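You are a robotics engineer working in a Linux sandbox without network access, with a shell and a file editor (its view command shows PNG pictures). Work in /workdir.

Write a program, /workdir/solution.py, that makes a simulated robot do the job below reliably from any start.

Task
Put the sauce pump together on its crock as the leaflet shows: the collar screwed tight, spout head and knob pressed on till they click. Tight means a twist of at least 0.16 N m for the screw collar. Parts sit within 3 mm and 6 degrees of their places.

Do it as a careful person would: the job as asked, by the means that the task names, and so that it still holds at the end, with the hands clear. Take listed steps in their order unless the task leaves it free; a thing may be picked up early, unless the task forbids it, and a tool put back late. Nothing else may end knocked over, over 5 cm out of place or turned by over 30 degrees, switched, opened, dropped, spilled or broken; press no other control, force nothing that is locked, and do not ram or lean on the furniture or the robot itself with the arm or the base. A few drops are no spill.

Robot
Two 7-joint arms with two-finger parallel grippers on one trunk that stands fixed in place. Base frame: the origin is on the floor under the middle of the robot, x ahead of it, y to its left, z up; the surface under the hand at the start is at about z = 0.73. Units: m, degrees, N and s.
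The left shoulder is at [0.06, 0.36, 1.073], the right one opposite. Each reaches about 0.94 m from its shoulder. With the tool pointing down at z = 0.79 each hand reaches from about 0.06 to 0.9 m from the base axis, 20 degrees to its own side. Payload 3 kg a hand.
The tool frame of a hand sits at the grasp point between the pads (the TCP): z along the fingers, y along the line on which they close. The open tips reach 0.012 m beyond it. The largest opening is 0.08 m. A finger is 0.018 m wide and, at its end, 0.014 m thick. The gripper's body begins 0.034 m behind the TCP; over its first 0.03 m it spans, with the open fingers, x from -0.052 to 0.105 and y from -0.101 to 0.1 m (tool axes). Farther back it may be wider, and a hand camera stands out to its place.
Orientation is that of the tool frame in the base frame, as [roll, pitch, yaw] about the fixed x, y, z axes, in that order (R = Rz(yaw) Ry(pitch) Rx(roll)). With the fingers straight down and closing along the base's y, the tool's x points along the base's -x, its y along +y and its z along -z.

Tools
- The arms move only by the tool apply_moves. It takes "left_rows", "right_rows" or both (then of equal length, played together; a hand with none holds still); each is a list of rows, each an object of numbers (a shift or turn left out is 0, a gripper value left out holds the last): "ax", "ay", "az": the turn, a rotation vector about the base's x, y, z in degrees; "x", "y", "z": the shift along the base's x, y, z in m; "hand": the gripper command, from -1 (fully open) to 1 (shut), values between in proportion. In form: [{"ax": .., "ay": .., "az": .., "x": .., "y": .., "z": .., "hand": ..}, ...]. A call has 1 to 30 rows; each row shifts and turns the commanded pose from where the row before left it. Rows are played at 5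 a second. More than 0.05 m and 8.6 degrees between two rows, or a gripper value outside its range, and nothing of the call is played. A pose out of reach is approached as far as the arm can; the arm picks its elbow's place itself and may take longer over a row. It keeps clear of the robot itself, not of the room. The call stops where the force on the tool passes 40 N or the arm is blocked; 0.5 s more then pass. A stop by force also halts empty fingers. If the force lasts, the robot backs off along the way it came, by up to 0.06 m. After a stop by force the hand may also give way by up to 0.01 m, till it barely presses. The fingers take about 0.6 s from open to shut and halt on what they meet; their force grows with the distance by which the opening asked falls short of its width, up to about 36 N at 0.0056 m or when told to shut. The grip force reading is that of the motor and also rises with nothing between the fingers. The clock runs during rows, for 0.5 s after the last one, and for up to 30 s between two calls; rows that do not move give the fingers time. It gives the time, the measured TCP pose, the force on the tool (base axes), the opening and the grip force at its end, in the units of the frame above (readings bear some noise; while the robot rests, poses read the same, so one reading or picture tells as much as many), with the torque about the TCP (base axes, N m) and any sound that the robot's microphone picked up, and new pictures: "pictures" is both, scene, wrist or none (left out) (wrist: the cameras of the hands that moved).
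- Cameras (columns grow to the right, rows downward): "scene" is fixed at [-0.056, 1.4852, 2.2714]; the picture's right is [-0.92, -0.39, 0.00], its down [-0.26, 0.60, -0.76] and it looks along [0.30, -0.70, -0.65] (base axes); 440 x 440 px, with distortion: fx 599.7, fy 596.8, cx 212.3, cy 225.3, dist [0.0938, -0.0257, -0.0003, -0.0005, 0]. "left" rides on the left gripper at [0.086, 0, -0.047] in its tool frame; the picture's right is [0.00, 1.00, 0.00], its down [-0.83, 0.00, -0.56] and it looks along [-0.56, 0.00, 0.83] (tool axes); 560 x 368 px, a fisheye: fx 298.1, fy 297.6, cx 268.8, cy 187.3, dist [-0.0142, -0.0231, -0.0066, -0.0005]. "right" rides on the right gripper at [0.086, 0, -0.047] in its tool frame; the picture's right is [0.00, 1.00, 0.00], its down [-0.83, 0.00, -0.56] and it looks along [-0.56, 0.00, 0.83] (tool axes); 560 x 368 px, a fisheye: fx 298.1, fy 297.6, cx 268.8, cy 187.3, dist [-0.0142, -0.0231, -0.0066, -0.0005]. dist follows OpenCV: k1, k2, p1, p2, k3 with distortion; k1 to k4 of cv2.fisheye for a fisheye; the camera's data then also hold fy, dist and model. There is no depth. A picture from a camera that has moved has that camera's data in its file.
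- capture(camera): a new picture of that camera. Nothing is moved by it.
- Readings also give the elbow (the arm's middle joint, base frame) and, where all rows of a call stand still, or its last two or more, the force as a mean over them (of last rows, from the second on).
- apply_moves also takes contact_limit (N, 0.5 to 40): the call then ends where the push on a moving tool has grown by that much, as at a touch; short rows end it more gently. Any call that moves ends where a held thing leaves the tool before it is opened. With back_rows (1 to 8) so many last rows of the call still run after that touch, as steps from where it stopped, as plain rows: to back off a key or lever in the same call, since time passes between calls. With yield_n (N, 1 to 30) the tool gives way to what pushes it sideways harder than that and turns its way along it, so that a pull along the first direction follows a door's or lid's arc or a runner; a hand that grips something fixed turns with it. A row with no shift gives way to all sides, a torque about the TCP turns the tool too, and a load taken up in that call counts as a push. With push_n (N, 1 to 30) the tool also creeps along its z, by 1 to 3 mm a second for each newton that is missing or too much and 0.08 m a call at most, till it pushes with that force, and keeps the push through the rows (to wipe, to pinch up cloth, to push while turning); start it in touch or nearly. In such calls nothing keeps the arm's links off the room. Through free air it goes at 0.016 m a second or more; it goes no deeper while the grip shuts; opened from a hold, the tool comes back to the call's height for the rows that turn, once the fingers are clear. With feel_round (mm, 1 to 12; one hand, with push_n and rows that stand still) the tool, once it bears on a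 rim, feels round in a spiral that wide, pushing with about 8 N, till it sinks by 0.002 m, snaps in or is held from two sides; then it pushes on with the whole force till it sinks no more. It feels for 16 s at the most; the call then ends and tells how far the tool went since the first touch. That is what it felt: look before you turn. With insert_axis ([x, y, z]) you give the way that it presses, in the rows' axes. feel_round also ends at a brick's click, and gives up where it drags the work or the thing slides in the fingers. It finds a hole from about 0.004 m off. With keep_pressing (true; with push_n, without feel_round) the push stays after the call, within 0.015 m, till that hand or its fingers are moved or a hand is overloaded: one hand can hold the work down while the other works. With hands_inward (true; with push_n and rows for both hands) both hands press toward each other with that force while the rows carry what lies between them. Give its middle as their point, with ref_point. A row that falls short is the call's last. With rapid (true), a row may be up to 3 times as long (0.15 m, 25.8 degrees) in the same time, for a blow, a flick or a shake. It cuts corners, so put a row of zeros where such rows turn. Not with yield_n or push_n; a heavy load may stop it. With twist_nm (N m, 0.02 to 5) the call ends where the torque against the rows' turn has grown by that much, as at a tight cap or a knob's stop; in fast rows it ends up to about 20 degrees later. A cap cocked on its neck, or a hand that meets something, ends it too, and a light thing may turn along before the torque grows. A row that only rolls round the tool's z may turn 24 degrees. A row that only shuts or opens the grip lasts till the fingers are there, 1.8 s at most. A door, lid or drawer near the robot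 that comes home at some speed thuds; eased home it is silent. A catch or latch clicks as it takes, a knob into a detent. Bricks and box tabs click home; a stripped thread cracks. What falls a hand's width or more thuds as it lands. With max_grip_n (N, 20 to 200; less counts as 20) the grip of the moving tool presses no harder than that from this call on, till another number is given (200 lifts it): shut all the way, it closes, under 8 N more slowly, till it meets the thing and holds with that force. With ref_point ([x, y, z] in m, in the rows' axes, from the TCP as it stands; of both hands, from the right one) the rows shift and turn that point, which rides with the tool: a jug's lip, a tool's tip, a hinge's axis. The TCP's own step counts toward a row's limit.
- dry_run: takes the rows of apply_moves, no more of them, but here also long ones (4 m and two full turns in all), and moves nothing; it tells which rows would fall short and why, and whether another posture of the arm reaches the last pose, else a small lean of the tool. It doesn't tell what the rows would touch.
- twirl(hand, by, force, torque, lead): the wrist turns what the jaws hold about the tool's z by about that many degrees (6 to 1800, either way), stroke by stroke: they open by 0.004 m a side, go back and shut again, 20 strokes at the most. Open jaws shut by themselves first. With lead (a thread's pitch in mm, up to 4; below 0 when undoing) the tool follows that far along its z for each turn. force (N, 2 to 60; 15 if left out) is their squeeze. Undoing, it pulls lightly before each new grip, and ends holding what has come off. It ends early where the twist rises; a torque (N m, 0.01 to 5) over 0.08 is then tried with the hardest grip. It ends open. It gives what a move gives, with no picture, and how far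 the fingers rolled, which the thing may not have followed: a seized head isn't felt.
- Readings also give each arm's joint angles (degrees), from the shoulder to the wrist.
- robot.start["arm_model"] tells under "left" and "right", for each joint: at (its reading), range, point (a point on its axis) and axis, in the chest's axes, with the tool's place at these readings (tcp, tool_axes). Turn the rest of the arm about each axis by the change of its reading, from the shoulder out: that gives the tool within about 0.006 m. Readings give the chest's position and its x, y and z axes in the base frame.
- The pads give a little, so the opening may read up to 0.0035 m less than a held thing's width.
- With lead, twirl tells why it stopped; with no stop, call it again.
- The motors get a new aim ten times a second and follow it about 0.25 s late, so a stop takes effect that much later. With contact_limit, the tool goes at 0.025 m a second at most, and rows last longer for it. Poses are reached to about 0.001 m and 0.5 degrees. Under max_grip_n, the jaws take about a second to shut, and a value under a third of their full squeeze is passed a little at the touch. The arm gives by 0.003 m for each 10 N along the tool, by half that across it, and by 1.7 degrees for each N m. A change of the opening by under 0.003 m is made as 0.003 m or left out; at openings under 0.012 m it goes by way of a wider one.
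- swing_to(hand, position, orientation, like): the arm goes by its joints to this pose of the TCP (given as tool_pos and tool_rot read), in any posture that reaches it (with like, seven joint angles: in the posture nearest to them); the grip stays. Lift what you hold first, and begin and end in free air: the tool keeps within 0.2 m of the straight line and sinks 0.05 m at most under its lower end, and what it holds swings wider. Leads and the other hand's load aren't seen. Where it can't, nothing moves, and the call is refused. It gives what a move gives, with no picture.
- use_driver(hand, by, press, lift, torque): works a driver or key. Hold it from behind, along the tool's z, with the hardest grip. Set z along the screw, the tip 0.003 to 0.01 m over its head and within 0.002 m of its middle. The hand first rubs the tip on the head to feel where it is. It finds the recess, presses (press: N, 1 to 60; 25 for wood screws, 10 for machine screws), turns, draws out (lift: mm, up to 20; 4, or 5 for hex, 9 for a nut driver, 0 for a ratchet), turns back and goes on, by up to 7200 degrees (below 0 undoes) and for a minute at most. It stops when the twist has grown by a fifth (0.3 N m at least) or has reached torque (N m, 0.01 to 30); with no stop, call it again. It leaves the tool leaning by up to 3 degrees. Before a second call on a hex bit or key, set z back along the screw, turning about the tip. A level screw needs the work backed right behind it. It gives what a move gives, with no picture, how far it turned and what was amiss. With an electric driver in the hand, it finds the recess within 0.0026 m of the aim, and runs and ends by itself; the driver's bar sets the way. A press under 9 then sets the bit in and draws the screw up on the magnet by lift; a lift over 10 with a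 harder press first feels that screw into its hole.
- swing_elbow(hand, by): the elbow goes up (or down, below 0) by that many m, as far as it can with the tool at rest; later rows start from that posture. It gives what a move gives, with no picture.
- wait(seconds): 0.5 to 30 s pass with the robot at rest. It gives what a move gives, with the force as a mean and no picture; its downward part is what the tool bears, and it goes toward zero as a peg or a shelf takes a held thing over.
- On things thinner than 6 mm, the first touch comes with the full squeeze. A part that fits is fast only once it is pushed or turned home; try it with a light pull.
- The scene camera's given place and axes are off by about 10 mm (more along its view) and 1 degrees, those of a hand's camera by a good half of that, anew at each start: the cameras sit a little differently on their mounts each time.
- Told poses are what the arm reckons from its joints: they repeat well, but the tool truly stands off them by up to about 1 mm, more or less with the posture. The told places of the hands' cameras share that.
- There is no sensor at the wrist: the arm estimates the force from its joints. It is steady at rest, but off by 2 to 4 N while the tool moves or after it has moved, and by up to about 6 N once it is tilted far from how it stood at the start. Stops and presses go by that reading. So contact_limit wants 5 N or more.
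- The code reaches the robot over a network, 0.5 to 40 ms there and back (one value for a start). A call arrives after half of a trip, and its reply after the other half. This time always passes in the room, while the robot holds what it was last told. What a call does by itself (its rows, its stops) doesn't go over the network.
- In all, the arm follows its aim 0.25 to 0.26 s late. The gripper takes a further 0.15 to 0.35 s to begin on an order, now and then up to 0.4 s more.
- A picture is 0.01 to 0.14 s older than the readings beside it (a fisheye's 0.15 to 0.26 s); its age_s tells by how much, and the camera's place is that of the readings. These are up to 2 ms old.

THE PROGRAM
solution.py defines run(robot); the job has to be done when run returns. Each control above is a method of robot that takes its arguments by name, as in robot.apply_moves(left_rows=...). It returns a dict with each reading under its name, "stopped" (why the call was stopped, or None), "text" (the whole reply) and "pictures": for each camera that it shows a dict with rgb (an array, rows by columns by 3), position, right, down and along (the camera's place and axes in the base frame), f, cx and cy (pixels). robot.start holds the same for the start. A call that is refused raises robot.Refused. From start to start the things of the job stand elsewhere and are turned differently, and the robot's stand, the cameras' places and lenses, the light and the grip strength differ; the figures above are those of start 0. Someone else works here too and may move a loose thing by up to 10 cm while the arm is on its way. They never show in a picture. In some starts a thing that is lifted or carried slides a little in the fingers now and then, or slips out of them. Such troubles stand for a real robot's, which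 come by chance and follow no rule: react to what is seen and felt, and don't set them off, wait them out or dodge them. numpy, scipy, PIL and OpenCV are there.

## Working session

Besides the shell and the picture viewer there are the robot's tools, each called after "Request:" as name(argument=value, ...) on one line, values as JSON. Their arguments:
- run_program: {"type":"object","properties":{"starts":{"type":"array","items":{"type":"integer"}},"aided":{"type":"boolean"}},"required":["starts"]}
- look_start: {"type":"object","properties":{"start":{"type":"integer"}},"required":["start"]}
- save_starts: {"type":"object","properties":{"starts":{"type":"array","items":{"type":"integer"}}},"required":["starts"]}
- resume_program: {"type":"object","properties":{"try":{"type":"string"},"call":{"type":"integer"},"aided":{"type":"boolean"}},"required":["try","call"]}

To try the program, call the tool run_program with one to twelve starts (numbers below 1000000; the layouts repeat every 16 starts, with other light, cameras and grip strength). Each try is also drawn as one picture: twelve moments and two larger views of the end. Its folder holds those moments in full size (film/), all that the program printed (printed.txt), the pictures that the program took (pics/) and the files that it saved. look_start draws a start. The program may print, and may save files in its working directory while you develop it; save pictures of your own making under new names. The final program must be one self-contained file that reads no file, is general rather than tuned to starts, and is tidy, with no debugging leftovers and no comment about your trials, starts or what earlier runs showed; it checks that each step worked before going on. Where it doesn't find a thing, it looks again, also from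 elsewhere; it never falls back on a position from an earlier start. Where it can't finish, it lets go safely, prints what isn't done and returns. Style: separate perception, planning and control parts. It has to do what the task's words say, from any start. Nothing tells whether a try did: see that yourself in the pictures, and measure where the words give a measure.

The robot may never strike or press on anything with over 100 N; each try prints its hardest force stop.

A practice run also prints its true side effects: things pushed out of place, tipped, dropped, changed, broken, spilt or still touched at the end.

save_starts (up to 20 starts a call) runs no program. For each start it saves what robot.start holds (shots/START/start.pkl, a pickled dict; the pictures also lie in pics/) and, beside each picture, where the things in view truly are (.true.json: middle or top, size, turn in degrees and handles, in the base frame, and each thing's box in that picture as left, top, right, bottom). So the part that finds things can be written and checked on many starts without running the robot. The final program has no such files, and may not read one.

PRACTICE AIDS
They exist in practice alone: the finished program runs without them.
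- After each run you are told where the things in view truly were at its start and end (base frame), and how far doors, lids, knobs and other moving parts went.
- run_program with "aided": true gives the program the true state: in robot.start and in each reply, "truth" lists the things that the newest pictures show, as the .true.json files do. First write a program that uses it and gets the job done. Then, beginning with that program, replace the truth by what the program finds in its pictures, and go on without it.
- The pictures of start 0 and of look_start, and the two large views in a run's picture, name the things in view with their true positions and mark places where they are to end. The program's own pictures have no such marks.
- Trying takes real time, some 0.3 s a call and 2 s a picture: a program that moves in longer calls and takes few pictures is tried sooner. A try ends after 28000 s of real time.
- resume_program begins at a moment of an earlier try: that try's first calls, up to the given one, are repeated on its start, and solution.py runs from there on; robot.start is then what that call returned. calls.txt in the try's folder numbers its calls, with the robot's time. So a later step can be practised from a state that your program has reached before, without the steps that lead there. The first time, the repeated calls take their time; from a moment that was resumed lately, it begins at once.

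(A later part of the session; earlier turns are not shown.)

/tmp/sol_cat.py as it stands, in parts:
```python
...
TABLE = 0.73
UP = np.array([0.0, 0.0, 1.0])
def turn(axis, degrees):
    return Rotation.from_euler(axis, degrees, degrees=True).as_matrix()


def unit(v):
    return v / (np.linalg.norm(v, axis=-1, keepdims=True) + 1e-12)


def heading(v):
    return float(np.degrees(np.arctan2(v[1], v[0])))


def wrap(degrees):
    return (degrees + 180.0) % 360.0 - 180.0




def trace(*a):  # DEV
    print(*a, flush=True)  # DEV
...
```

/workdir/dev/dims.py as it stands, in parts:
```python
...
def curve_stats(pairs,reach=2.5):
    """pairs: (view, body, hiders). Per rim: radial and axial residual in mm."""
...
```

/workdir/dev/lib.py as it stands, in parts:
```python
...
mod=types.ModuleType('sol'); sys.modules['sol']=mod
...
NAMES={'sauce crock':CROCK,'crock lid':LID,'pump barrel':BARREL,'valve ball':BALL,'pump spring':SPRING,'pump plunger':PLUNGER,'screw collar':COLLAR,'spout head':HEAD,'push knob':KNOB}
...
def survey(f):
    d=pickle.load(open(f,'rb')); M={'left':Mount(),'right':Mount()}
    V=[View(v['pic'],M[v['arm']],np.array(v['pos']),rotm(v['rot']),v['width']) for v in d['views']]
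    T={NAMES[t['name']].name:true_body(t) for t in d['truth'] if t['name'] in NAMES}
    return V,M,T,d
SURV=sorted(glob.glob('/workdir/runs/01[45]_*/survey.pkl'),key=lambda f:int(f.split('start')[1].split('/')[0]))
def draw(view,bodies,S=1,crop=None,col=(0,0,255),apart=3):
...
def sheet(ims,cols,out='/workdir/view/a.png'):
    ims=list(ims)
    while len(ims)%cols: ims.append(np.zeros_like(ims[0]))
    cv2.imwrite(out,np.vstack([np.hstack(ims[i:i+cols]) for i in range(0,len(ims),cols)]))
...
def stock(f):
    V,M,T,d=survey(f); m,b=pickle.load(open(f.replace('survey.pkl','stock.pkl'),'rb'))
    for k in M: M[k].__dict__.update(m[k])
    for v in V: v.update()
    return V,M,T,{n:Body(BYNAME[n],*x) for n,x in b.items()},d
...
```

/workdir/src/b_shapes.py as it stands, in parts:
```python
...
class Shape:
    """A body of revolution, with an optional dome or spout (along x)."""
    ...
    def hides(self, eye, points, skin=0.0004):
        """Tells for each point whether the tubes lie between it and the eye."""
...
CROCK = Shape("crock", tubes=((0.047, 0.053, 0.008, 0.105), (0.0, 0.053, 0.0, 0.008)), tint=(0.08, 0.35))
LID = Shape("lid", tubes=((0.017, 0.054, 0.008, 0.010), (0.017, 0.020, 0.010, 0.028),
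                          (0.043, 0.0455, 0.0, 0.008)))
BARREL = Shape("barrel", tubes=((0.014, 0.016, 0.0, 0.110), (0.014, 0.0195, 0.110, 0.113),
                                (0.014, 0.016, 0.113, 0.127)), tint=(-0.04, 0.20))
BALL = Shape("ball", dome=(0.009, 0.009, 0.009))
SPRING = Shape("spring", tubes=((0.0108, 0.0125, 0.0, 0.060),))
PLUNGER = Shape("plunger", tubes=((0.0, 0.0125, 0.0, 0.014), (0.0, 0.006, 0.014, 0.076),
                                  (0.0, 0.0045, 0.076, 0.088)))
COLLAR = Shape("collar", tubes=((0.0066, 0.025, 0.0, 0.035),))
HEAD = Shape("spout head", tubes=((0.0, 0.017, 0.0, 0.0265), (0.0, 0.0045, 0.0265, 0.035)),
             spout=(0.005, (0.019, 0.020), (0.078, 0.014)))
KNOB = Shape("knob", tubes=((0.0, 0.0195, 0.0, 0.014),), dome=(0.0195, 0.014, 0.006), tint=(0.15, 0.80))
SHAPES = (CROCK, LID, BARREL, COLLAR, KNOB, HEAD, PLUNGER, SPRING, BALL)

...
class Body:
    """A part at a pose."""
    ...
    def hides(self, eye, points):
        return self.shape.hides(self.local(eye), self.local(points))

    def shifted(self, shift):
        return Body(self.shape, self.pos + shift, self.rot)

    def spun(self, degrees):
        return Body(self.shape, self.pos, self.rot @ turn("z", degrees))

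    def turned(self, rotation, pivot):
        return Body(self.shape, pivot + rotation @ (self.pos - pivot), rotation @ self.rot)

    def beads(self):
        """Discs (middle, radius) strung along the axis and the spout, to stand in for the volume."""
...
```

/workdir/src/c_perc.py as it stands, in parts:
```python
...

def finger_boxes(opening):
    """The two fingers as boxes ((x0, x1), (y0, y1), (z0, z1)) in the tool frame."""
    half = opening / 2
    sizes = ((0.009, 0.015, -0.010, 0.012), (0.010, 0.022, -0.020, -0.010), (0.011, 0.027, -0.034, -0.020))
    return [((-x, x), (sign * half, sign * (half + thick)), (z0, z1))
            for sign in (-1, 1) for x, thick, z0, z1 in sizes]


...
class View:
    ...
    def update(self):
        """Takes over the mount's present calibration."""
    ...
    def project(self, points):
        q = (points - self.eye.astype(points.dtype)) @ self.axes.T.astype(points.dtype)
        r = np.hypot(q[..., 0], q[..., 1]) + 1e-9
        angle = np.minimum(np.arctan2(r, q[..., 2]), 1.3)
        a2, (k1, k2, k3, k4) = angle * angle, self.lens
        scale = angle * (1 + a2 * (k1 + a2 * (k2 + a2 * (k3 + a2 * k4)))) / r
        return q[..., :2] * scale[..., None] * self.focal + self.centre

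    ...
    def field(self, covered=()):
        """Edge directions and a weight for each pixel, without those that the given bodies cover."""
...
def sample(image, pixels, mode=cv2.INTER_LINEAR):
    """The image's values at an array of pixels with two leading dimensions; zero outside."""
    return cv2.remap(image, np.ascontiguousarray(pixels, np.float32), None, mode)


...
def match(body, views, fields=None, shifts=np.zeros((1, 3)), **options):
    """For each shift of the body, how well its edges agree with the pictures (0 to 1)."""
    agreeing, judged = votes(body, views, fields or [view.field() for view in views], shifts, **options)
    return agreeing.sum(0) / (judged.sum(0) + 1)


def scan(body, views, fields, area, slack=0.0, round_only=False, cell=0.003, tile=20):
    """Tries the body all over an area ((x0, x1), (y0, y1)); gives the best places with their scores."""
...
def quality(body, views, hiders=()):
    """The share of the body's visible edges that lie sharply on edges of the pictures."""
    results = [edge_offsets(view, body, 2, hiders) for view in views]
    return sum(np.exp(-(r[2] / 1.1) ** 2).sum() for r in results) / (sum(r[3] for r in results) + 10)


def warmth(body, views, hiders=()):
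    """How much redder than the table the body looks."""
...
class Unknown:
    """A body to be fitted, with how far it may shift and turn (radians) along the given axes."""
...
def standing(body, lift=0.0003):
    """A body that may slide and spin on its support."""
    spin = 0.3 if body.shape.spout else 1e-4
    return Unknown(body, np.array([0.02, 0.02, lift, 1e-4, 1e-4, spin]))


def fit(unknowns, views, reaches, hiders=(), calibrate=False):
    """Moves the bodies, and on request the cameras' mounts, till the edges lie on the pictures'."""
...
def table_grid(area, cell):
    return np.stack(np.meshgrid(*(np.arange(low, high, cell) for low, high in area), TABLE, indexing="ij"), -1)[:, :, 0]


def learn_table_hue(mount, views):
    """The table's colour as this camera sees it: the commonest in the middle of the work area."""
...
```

View /workdir/view/a.png

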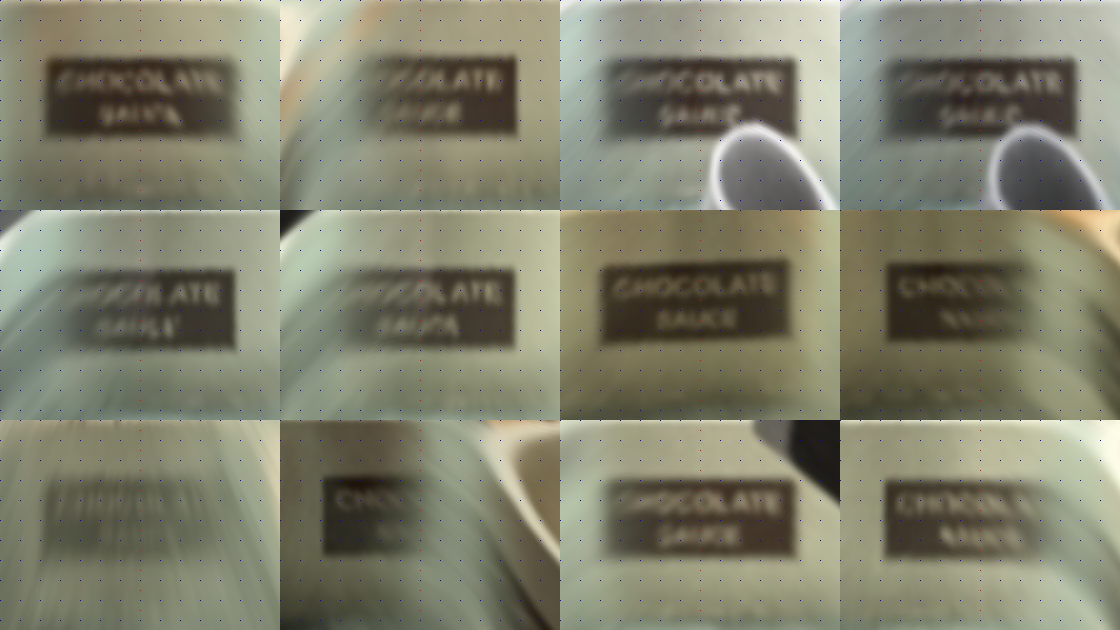

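```bash
cd /workdir; cat > src/d_find.py <<'E'


WORK_AREA = ((0.42, 0.94), (-0.44, 0.44))
CONE = Shape("cone", tubes=((0.017, 0.020, 0.015, 0.027), (0.053, 0.055, 0.0, 0.001)))
PRESENT = 0.40


def likeness(body, views, others=()):
    """How much the pictures look like this body at this pose: about 0.3 where it isn't, 0.7 where it is."""
    low, high = body.shape.tint
    tint = warmth(body, views, others)
    off_colour = max(low - tint, tint - high, 0.0)
    return (match(body, views, hiders=others)[0] + quality(body, views, others)) / 2 - 1.5 * off_colour


def columns(bodies):
    """Upright columns (x, y, radius, top) that stand on the table and together cover the bodies."""
    tops = {}
    for middle, radius, normal in itertools.chain.from_iterable(body.beads() for body in bodies):
        key = (round(middle[0], 3), round(middle[1], 3), radius)
        tops[key] = max(tops.get(key, 0.0), middle[2] + radius * np.hypot(*normal[:2]))
    return np.array([key + (top,) for key, top in tops.items()]).reshape(-1, 4)


def gap(points, solids):
    """How far each point is from the nearest of the columns; below zero inside."""
    aside = np.hypot(points[:, :1] - solids[:, 0], points[:, 1:2] - solids[:, 1]) - solids[:, 2]
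    above = points[:, 2:] - solids[:, 3]
    outside = np.hypot(np.maximum(aside, 0.0), np.maximum(above, 0.0))
    return (outside + np.minimum(np.maximum(aside, above), 0.0)).min(1, initial=1.0)


def find_standing(shape, views, others, area=WORK_AREA):
    """The likeliest place of a part that stands on the table, with its likeness."""
    fields, solids = [view.field(others) for view in views], columns(others)
    found = [(0.0, None)]
    for _, body in scan(Body(shape, TABLE * UP), views, fields, area, round_only=True):
        if shape.spout:
            body = max((body.spun(a) for a in range(0, 360, 5)),
                       key=lambda spun: match(spun, views, fields, pixels_apart=6)[0])
        fit([standing(body)], views, (3, 2, 1.5), others)
        score = likeness(body, views, others)
        if shape is LID and likeness(Body(CONE, body.pos), views, others) > score:
            continue
        if gap(body.pos[None], solids)[0] > 0.005:
            found.append((score, body))
    trace("cands", shape.name, [round(float(s), 2) for s, _ in sorted(found, key=lambda f: -f[0])[:3]])  # DEV
    return max(found, key=lambda candidate: candidate[0])


def best_shift(body, views, hiders, radius, cell=0.0015):
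    """The level shift within a radius that brings the body's edges best onto the pictures'."""
    steps = np.arange(-radius, radius + cell / 2, cell)
    shifts = np.array([[x, y, 0.0] for x in steps for y in steps])
    score = match(body, views, None, shifts, pixels_apart=5, hiders=hiders)
    return shifts[np.argmax(score - 3 * np.linalg.norm(shifts, axis=1))]


def measure_standing(body, views, others):
    """A closer measurement of a part on the table that is about where it was, with its likeness."""
    body = body.shifted(best_shift(body, views, others, 0.009))
    fit([standing(body, 0.0005)], views, (4, 3, 2, 1.5), others)
    return likeness(body, views, others), body


def measure_held(body, view, others):
    """Measures a part between the fingers, which may have slid or swung there, with its likeness."""
    pads, edge_field = view.tool_pos + view.tool_rot @ PAD_MIDDLE, [view.field()]
    slides = np.array([[x, 0.0, z] for x in np.arange(-8, 9) for z in np.arange(-6, 17)]) / 1000
    tries = []
    for swing in range(-30, 31, 3) if body.shape.tubes else [0]:
        swung = body.turned(view.tool_rot @ turn("y", swing) @ view.tool_rot.T, pads)
        score = match(swung, [view], edge_field, slides @ view.tool_rot.T, pixels_apart=5)
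        score -= 8 * np.hypot(2 * slides[:, 0], slides[:, 2]) + 0.004 * abs(swing)
        tries.append((score.max(), swung.shifted(view.tool_rot @ slides[score.argmax()])))
    body = max(tries, key=lambda attempt: attempt[0])[1]
    spread = [0.0005, 0.0003, 0.001, 0.003, 0.02, 0.02 if body.shape.spout else 1e-4]
    fit([Unknown(body, np.array(spread), view.tool_rot, pads)], [view], (3, 2, 1.5), others)
    return likeness(body, [view], others), body


def find_label(crock, views, hiders, half_width=47.5):
    """The heading of the crock's dark label, and how clearly its side edges were seen."""
    angles = np.arange(0, 360, 0.5)
    normals = np.stack([np.cos(np.radians(angles)), np.sin(np.radians(angles)), 0 * angles], 1)
    heights = np.array([0.040, 0.044, 0.055, 0.072, 0.074, 0.026, 0.030, 0.084, 0.090])
    wall = crock.pos + (CROCK.radius + 0.0005) * normals + heights[:, None, None] * UP
    dark, steps, weights = np.zeros((3, len(angles)))
    for view in views:
        pixels = view.project(wall)
        seen = sample(view.usable, pixels, cv2.INTER_NEAREST) > 0
        for other in hiders:
            seen &= ~other.hides(view.eye, wall.reshape(-1, 3)).reshape(seen.shape)
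        facing = (unit(view.eye - wall[2]) * normals).sum(1)
        weight = np.clip(facing - 0.15, 0.0, 0.3) / 0.3 * ndimage.minimum_filter1d(seen.all(0), 9, mode="wrap")
        light = np.log(sample(view.rgb, pixels).mean(2) + 8)
        darkness = np.clip(light[5:].mean(0) - light[:5].mean(0), -0.2, 1.2)
        dark += weight * darkness
        steps += weight * 8 * ndimage.gaussian_filter1d(darkness, 3, order=1, mode="wrap")
        weights += weight
    half = int(2 * half_width)
    cover = ndimage.uniform_filter1d((dark - 0.3 * weights) / (weights + 0.2), 2 * half + 1, mode="wrap")
    steps = steps / np.maximum(weights, 1.0)
    edges = np.roll(steps, half) - np.roll(steps, -half)
    near = np.abs(wrap(angles - angles[cover.argmax()])) < 15
    best = np.argmax(np.where(near, edges, -np.inf))
    return float(wrap(angles[best])), float(edges[best])


class Clutter:
    """Where the table isn't bare, apart from the pump's parts. Such things are taken to be low at
    their edges and to rise inward, like the leaflets."""
    AREA, CELL, EDGE_HEIGHT = ((0.30, 1.16), (-0.62, 0.62)), 0.004, 0.035

    def __init__(self, views, bodies):
        grid, solids = table_grid(self.AREA, self.CELL), columns(bodies)
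        points = grid.reshape(-1, 3)
        bare, seen = np.zeros((2,) + grid.shape[:2])
        for view in views:
            pixels = view.project(grid)
            visible = sample(view.field(bodies)[..., 2], pixels, cv2.INTER_NEAREST) > 0
            visible &= unit(view.eye - grid)[..., 2] > 0.45
            bare += visible * (np.abs(sample(view.hue, pixels) - view.mount.table_hue) < [0.04, 0.08]).all(2)
            seen += visible
        free = ndimage.binary_opening(bare >= np.maximum(1, 0.4 * seen), iterations=2)
        free |= (gap(points, solids) < 0.016).reshape(free.shape)
        free |= ~ndimage.binary_opening(~free)
        self.room = ndimage.distance_transform_edt(free) * self.CELL
        free |= (np.cumsum(free, 0) == 0) & free.any(0)
        self.edge = (ndimage.distance_transform_edt(free) - ndimage.distance_transform_edt(~free)) * self.CELL

    def lookup(self, values, points):
        cells = (points[:, :2] - [low for low, _ in self.AREA]) / self.CELL
        return ndimage.map_coordinates(values, cells.T, order=1, mode="nearest")

    def nearness(self, points):
        """How far the low points keep from the things, and how deep any point may lie in them."""
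        edge, height = self.lookup(self.edge, points), points[:, 2] - TABLE
        depth = np.minimum(self.EDGE_HEIGHT - 1.5 * edge, 0.28) - height
        return edge[height < self.EDGE_HEIGHT].min(initial=1.0), depth[edge < 0].max(initial=0.0)


class Scene:
    """What is known of the table: the pump so far (crock first), the loose parts and the clutter."""

    def __init__(self):
        self.pump, self.loose, self.clutter = [], {}, None

    def bodies(self, without=None):
        return [body for body in self.pump + list(self.loose.values()) if body.shape is not without]

    def fitted(self, shape):
        return next(body for body in self.pump if body.shape is shape)

    def whole_pump(self):
        """The round parts of the pump so far as one body."""
        crock = self.pump[0]
        tubes = [(inner, outer, bottom + body.pos[2] - crock.pos[2], top + body.pos[2] - crock.pos[2])
                 for body in self.pump for inner, outer, bottom, top in body.shape.tubes]
        return Body(Shape("pump", tubes=tuple(tubes), tint=(-1.0, 1.0)), crock.pos)

    def calibrate(self, views, bodies, reaches):
        fit([standing(body) for body in bodies], views, reaches, calibrate=True)

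    def first_calibration(self, views):
        """Finds the two most distinct parts with the cameras as told, and corrects the mounts by them."""
        landmarks = []
        for shape in (CROCK, COLLAR):
            fields = [view.field(landmarks) for view in views]
            landmarks.append(scan(Body(shape, TABLE * UP), views, fields, WORK_AREA, slack=0.009)[0][1])
        self.calibrate(views, landmarks, (12, 10, 8, 6, 4, 3, 2))
        self.pump = landmarks[:1]
        for mount in {id(view.mount): view.mount for view in views}.values():
            mount.spread = np.array([0.001] * 3 + [0.004] * 3)
            learn_table_hue(mount, views)
        for view in views:
            view.update()

    def take_stock(self, views, shapes):
        """Finds the pump and the given loose parts anew in pictures of the whole table."""
        first = not self.pump
        if first:
            self.first_calibration(views)
        self.loose = {}
        self.find_pump(views, WORK_AREA)
        for shape in (shape for shape in SHAPES if shape in shapes):
            score, body = find_standing(shape, views, self.bodies())
            if score > PRESENT:
                self.loose[shape] = body
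                if first:
                    self.calibrate(views, self.bodies(), (4, 3, 2, 1.5))
        if first:
            self.clutter = Clutter(views, self.bodies())

    def find_pump(self, views, area, hiders=()):
        """Searches an area for the pump and measures it; tells its likeness."""
        whole = self.whole_pump()
        _, found = scan(whole, views, [view.field(hiders) for view in views], area)[0]
        self.pump = [body.shifted(found.pos - whole.pos) for body in self.pump]
        return self.measure_pump(views, hiders)

    def measure_pump(self, views, hiders=()):
        """Measures each part of the pump, which is about where it was; tells its likeness."""
        hiders = list(hiders) + list(self.loose.values())
        whole = self.whole_pump()
        found = whole.shifted(best_shift(whole, views, hiders, 0.009))
        fit([standing(found, 0.0005)], views, (4, 3), hiders)
        pump = [body.shifted((found.pos - whole.pos) * [1, 1, 0]) for body in self.pump]
        spreads = [[0.001, 0.001, 0.0003, 1e-4, 1e-4, 0.1 if body.shape.spout else 1e-4] for body in pump]
        fit([Unknown(body, np.array(spread)) for body, spread in zip(pump, spreads)], views, (3, 2, 1.5), hiders)
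        score = likeness(found, views, hiders)
        if score > PRESENT:
            for old, new in zip(self.pump, pump):
                new.pos[2] = old.pos[2]
            self.pump = pump
        return score
E
python - <<'E'
s=open('/workdir/src/c_perc.py').read()
s=s.replace('''def finger_boxes(opening):''','''PAD_MIDDLE = np.array([0.0, 0.0, 0.005])


def finger_boxes(opening):''')
open('/workdir/src/c_perc.py','w').write(s)
s=open('/workdir/src/b_shapes.py').read()
s=s.replace("SHAPES = (CROCK, LID, BARREL, COLLAR, KNOB, HEAD, PLUNGER, SPRING, BALL)","SHAPES = (COLLAR, KNOB, BARREL, LID, HEAD, PLUNGER, SPRING, BALL)    # the most distinct first")
open('/workdir/src/b_shapes.py','w').write(s)
E
cd dev; sed -i 's/^BYNAME=.*/BYNAME={s.name:s for s in SHAPES+(CROCK,)}/' lib.py; cat > t9.py <<'E'
from lib import *
mod.trace=lambda *a: print(a[1][:4],*a[2][:2],end=' | ')
for f in SURV[int(sys.argv[1])::2]:
    V,M,T,d=survey(f); t0=time.time(); print(f.split('/')[-2][4:],end=' ')
    S=Scene(); S.take_stock(V,SHAPES); B={b.shape.name:b for b in S.bodies()}
    a,e=find_label(S.pump[0],V,S.loose.values())
    print('err',[round(float(np.linalg.norm(B[n].pos-T[n].pos))*1e3,1) for n in B],'label',round(wrap(a-heading(T['crock'].rot[:,0])),1),round(e,2),round(time.time()-t0),flush=True)
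    pickle.dump(({k:m.__dict__ for k,m in M.items()},{n:(b.pos,b.rot) for n,b in B.items()}),open(f.replace('survey.pkl','stock.pkl'),'wb'))
E
export OMP_NUM_THREADS=1; (python t9.py 0 > /tmp/o0 2>&1 & python t9.py 1 > /tmp/o1 2>&1; wait); cat /tmp/o0 /tmp/o1
```

```text
start0 coll 0.72 0.36 | knob 0.74 0.36 | barr 0.66 0.25 | lid 0.75 0.46 | spou 0.61 0.35 | plun 0.63 0.28 | spri 0.58 0.0 | ball 0.55 0.5 | err [0.6, 1.2, 0.8, 1.1, 1.8, 0.7, 1.3, 0.6, 0.4] label 0.5 0.95 53
start2 coll 0.72 0.32 | knob 0.77 0.31 | barr 0.53 0.28 | lid 0.74 0.43 | spou 0.58 0.31 | plun 0.52 0.28 | spri 0.56 0.26 | ball 0.63 0.42 | err [0.7, 1.1, 0.9, 1.2, 1.8, 0.7, 0.9, 0.8, 0.8] label -1.0 0.47 55
start4 coll 0.73 0.31 | knob 0.83 0.49 | barr 0.64 0.2 | lid 0.75 0.39 | spou 0.58 0.33 | plun 0.66 0.26 | spri 0.56 0.23 | ball 0.68 0.46 | err [1.1, 1.2, 1.7, 1.1, 2.1, 0.6, 1.2, 0.6, 1.5] label 0.5 0.97 55
start6 coll 0.76 0.38 | knob 0.84 0.49 | barr 0.63 0.23 | lid 0.77 0.4 | spou 0.63 0.31 | plun 0.61 0.0 | spri 0.56 0.0 | ball 0.67 0.06 | err [1.0, 0.8, 0.7, 1.2, 1.4, 1.1, 1.5, 0.9, 0.5] label -0.5 1.14 54
start8 coll 0.62 0.36 | knob 0.67 0.27 | barr 0.58 0.32 | lid 0.69 0.57 | spou 0.6 0.3 | plun 0.61 0.3 | spri 0.53 0.31 | ball 0.63 0.39 | err [0.8, 1.7, 1.6, 1.3, 2.5, 1.3, 1.3, 1.5, 0.4] label 0.5 0.93 54
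start10 coll 0.76 0.37 | knob 0.83 0.27 | barr 0.63 0.32 | lid 0.77 0.57 | spou 0.63 0.3 | plun 0.61 0.3 | spri 0.52 0.3 | ball 0.65 0.4 | err [0.7, 0.4, 1.2, 1.8, 1.0, 0.4, 1.3, 1.1, 0.8] label -0.5 1.02 54
start12 coll 0.74 0.38 | knob 0.82 0.48 | barr 0.61 0.0 | lid 0.77 0.4 | spou 0.61 0.3 | plun 0.63 0.0 | spri 0.58 0.26 | ball 0.62 0.0 | err [0.9, 1.3, 0.5, 1.4, 1.3, 0.9, 1.2, 0.6, 1.1] label -0.5 0.94 48
start15 coll 0.74 0.34 | knob 0.81 0.3 | barr 0.6 0.29 | lid 0.77 0.59 | spou 0.6 0.33 | plun 0.6 0.32 | spri 0.55 0.32 | ball 0.65 0.5 | err [0.6, 0.5, 0.5, 1.1, 1.0, 0.6, 0.8, 0.6, 0.1] label -0.5 1.06 50
start1 coll 0.73 0.31 | knob 0.83 0.47 | barr 0.61 0.2 | lid 0.78 0.4 | spou 0.59 0.31 | plun 0.63 0.31 | spri 0.52 0.26 | ball 0.62 0.46 | err [1.3, 1.3, 1.0, 1.4, 1.4, 1.2, 1.4, 0.8, 0.5] label 0.0 0.93 53
start3 coll 0.76 0.37 | knob 0.76 0.31 | barr 0.67 0.33 | lid 0.75 0.6 | spou 0.59 0.28 | plun 0.7 0.31 | spri 0.57 0.31 | ball 0.69 0.51 | err [0.7, 0.5, 0.1, 1.6, 1.1, 1.3, 1.2, 0.7, 1.4] label 0.5 1.07 54
start5 coll 0.78 0.37 | knob 0.8 0.32 | barr 0.65 0.32 | lid 0.77 0.63 | spou 0.64 0.3 | plun 0.63 0.31 | spri 0.57 0.32 | ball 0.63 0.52 | err [1.4, 0.1, 0.8, 1.4, 2.0, 1.4, 1.7, 0.3, 0.7] label 0.0 0.99 56
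start7 coll 0.74 0.39 | knob 0.84 0.41 | barr 0.61 0.25 | lid 0.73 0.44 | spou 0.66 0.32 | plun 0.63 0.29 | spri 0.61 0.25 | ball 0.63 0.44 | err [0.3, 0.5, 0.5, 1.2, 1.1, 0.4, 1.2, 0.5, 0.8] label 0.0 1.18 53
start9 coll 0.74 0.34 | knob 0.79 0.27 | barr 0.59 0.33 | lid 0.77 0.64 | spou 0.63 0.29 | plun 0.6 0.3 | spri 0.53 0.29 | ball 0.64 0.52 | err [0.7, 1.1, 0.8, 1.6, 1.1, 0.5, 1.4, 1.1, 1.2] label 0.0 1.01 52
start11 coll 0.75 0.36 | knob 0.81 0.29 | barr 0.59 0.3 | lid 0.74 0.62 | spou 0.59 0.3 | plun 0.59 0.32 | spri 0.57 0.32 | ball 0.68 0.52 | err [0.5, 0.7, 0.7, 1.1, 1.8, 1.3, 1.2, 1.0, 0.2] label 0.0 1.07 52
start14 coll 0.77 0.35 | knob 0.84 0.48 | barr 0.64 0.23 | lid 0.76 0.42 | spou 0.64 0.33 | plun 0.65 0.0 | spri 0.59 0.25 | ball 0.63 0.02 | err [1.2, 0.6, 1.1, 1.3, 1.2, 1.6, 0.9, 0.8, 0.9] label -0.0 1.15 50
```

```bash
cd /workdir/dev; cat > t12.py <<'E'
from dims import *
pairs=[]; dz=collections.defaultdict(list); ims=[]
for f in SURV:
    V,M,T,B,d=stock(f)
    for n,b in B.items(): dz[n].append((b.pos-T[n].pos)*1e3); b.pos[2]=TABLE
    pairs+=[(v,b,list(B.values())) for v in V for n,b in B.items() if np.linalg.norm(b.pos-v.eye)<0.40 and n not in ('spring',)]
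    C=Clutter(V,list(B.values()))
    im=np.zeros(C.edge.shape+(3,),'u1'); im[C.room>0]=(90,140,90); im[(C.edge>0)&(C.room==0)]=(60,60,60)
    px=lambda p:(int((p[1]+0.62)/0.004),int((p[0]-0.30)/0.004))
    for t in d['truth']:
        cv2.circle(im,px(t['centre']),int(min(t['size'][:2])/2/0.004),(255,255,255) if t['name'] in NAMES else (0,0,255),1)
    ims.append(im[::-1,::-1].copy())
sheet(ims,4)
for n in dz: print(n,np.mean(dz[n],0).round(2),np.std(dz[n],0).round(2))
curve_stats(pairs,2.0)
E
python t12.py
```

```text
crock [ 0.05 -0.15 -0.22] [0.53 0.63 0.2 ]
collar [-0.13 -0.2   0.11] [0.62 0.61 0.34]
knob [-0.19 -0.13 -0.19] [0.52 0.64 0.36]
barrel [ 0.23 -0.11  1.13] [0.5  0.37 0.17]
lid [ 0.1  -0.22 -1.03] [0.73 0.83 0.36]
spout head [ 0.16 -0.03 -0.3 ] [0.62 0.64 0.32]
plunger [ 0.11 -0.35  0.85] [0.54 0.61 0.24]
spring [ 0.16 -0.07 -0.18] [0.55 0.57 0.22]
ball [ 0.18 -0.26  0.04] [0.58 0.56 0.07]
ball        0 wall r=  8.6 z=  9.3 n= 741 found=0.93 d=[-0.13] res=0.27
barrel      0 rim r= 16.0 z= -0.0 n= 894 found=0.88 d=[-0.14  1.31] res=0.40
barrel      1 rim r= 14.0 z= -0.0 n=  26 found=0.87 d=[-0.15  0.91] res=0.81
barrel      2 wall r= 16.0 z= 48.7 n= 813 found=0.92 d=[-0.12] res=0.49
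barrel      3 wall r= 16.0 z= 48.6 n= 788 found=0.93 d=[-0.17] res=0.68
barrel      4 rim r= 19.5 z=110.0 n=1145 found=0.87 d=[-0.04  2.2 ] res=0.46
barrel      5 rim r= 19.5 z=113.0 n=1454 found=0.89 d=[ 0.06 -0.07] res=0.50
barrel      6 rim r= 19.5 z=111.5 n=  46 found=0.92 d=[ 0.07 -0.  ] res=0.35
barrel      7 rim r= 19.5 z=111.5 n=  41 found=0.85 d=[-0.05 -0.  ] res=0.32
barrel      8 rim r= 16.0 z=127.0 n=1783 found=0.92 d=[0.3  0.39] res=0.38
barrel      9 rim r= 14.0 z=127.0 n=1688 found=0.99 d=[-0.62  0.01] res=0.33
barrel     10 wall r= 16.0 z=119.8 n= 133 found=0.81 d=[-0.02] res=0.45
barrel     11 wall r= 16.0 z=119.8 n= 123 found=0.77 d=[-0.04] res=0.51
collar      0 rim r= 25.0 z=  0.0 n=1314 found=1.00 d=[-0.26  1.35] res=0.27
collar      1 rim r= 25.0 z= 35.0 n=2635 found=0.98 d=[-0.63 -0.44] res=0.34
collar      2 rim r=  6.6 z= -0.0 n=  26 found=0.46 d=[ 0.01 -0.66] res=0.63
collar      3 rim r=  6.6 z= 35.0 n= 683 found=0.99 d=[-0.58  0.05] res=0.28
collar      4 wall r= 25.0 z= 17.5 n= 257 found=1.00 d=[0.02] res=0.21
collar      5 wall r= 25.0 z= 17.5 n= 282 found=1.00 d=[-0.09] res=0.27
crock       0 rim r= 53.0 z=105.0 n=6674 found=0.97 d=[0.03 0.17] res=0.30
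crock       1 rim r= 47.0 z=105.0 n=6050 found=0.99 d=[ 0.23 -0.73] res=0.30
crock       2 wall r= 53.0 z= 56.4 n= 868 found=0.92 d=[-0.14] res=0.42
crock       3 wall r= 53.0 z= 56.7 n= 913 found=0.94 d=[-0.17] res=0.49
crock       4 rim r= 53.0 z= -0.0 n=2500 found=0.90 d=[0.06 3.75] res=0.36
crock       5 rim r= 53.0 z=  4.0 n=  58 found=0.98 d=[0.11 0.  ] res=0.31
crock       6 rim r= 53.0 z=  4.0 n=  55 found=0.89 d=[ 0.09 -0.  ] res=0.25
knob        0 rim r= 19.5 z= -0.0 n= 988 found=0.99 d=[-0.29 -0.08] res=0.23
knob        1 wall r= 19.5 z=  7.0 n=  90 found=0.99 d=[-0.08] res=0.24
knob        2 wall r= 19.5 z=  7.0 n=  94 found=1.00 d=[-0.04] res=0.18
knob        3 wall r= 19.4 z= 14.2 n=1802 found=0.94 d=[-0.08] res=0.35
lid         0 rim r= 54.0 z=  8.0 n=2749 found=0.99 d=[0.02 0.5 ] res=0.22
lid         1 rim r= 54.0 z= 10.0 n=4780 found=0.99 d=[ 0.04 -1.32] res=0.25
lid         2 rim r= 17.0 z=  8.0 n= 633 found=0.87 d=[ 0.34 -2.36] res=0.36
lid         5 rim r= 20.0 z= 28.0 n=1271 found=0.72 d=[ 0.24 -0.71] res=0.59
lid         6 rim r= 17.0 z= 28.0 n=1504 found=1.00 d=[ 0.12 -0.75] res=0.24
lid         7 wall r= 20.0 z= 18.2 n=  76 found=0.66 d=[0.04] res=0.59
lid         8 wall r= 20.0 z= 18.4 n=  80 found=0.70 d=[0.59] res=0.51
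plunger     0 rim r= 12.5 z=  0.0 n= 697 found=0.98 d=[-0.39  1.82] res=0.29
plunger     1 rim r= 12.5 z= 14.0 n=1048 found=0.94 d=[0.17 1.43] res=0.41
plunger     2 wall r= 12.5 z=  7.0 n=  97 found=0.97 d=[-0.17] res=0.30
plunger     3 wall r= 12.5 z=  7.1 n=  94 found=0.98 d=[-0.23] res=0.24
plunger     4 rim r=  6.0 z= 76.0 n= 385 found=0.82 d=[-0.14 -0.6 ] res=0.48
plunger     5 wall r=  6.0 z= 46.3 n= 408 found=0.86 d=[-0.01] res=0.29
plunger     6 wall r=  6.0 z= 46.2 n= 415 found=0.88 d=[-0.14] res=0.33
plunger     7 rim r=  4.5 z= 88.0 n= 429 found=0.94 d=[-0.44  0.51] res=0.65
plunger     8 wall r=  4.5 z= 82.1 n=  95 found=0.98 d=[0.22] res=0.42
plunger     9 wall r=  4.5 z= 82.1 n=  96 found=0.98 d=[0.05] res=0.53
spout head  0 rim r= 17.0 z= -0.0 n= 737 found=0.78 d=[-0.3  -0.36] res=0.34
spout head  1 rim r= 17.0 z= 26.5 n=1795 found=0.97 d=[ 0.12 -0.58] res=0.25
spout head  2 wall r= 17.0 z= 14.1 n= 177 found=0.82 d=[-0.31] res=0.45
spout head  3 wall r= 17.0 z= 14.2 n= 170 found=0.81 d=[-0.3] res=0.48
spout head  4 rim r=  4.5 z= 35.0 n= 351 found=0.71 d=[-0.74 -1.95] res=0.34
spout head  5 rim r=  4.5 z= 30.8 n=  44 found=0.73 d=[1.3 0. ] res=0.27
spout head  6 rim r=  4.5 z= 30.8 n=  31 found=0.51 d=[0.93 0.  ] res=0.38
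spout head  7 spout r= 46.8 z= 17.1 n= 807 found=0.86 d=[-0.71  1.07] res=0.67
spout head  8 spout r= 47.3 z= 17.7 n= 809 found=0.86 d=[-1.27  0.84] res=0.66
```

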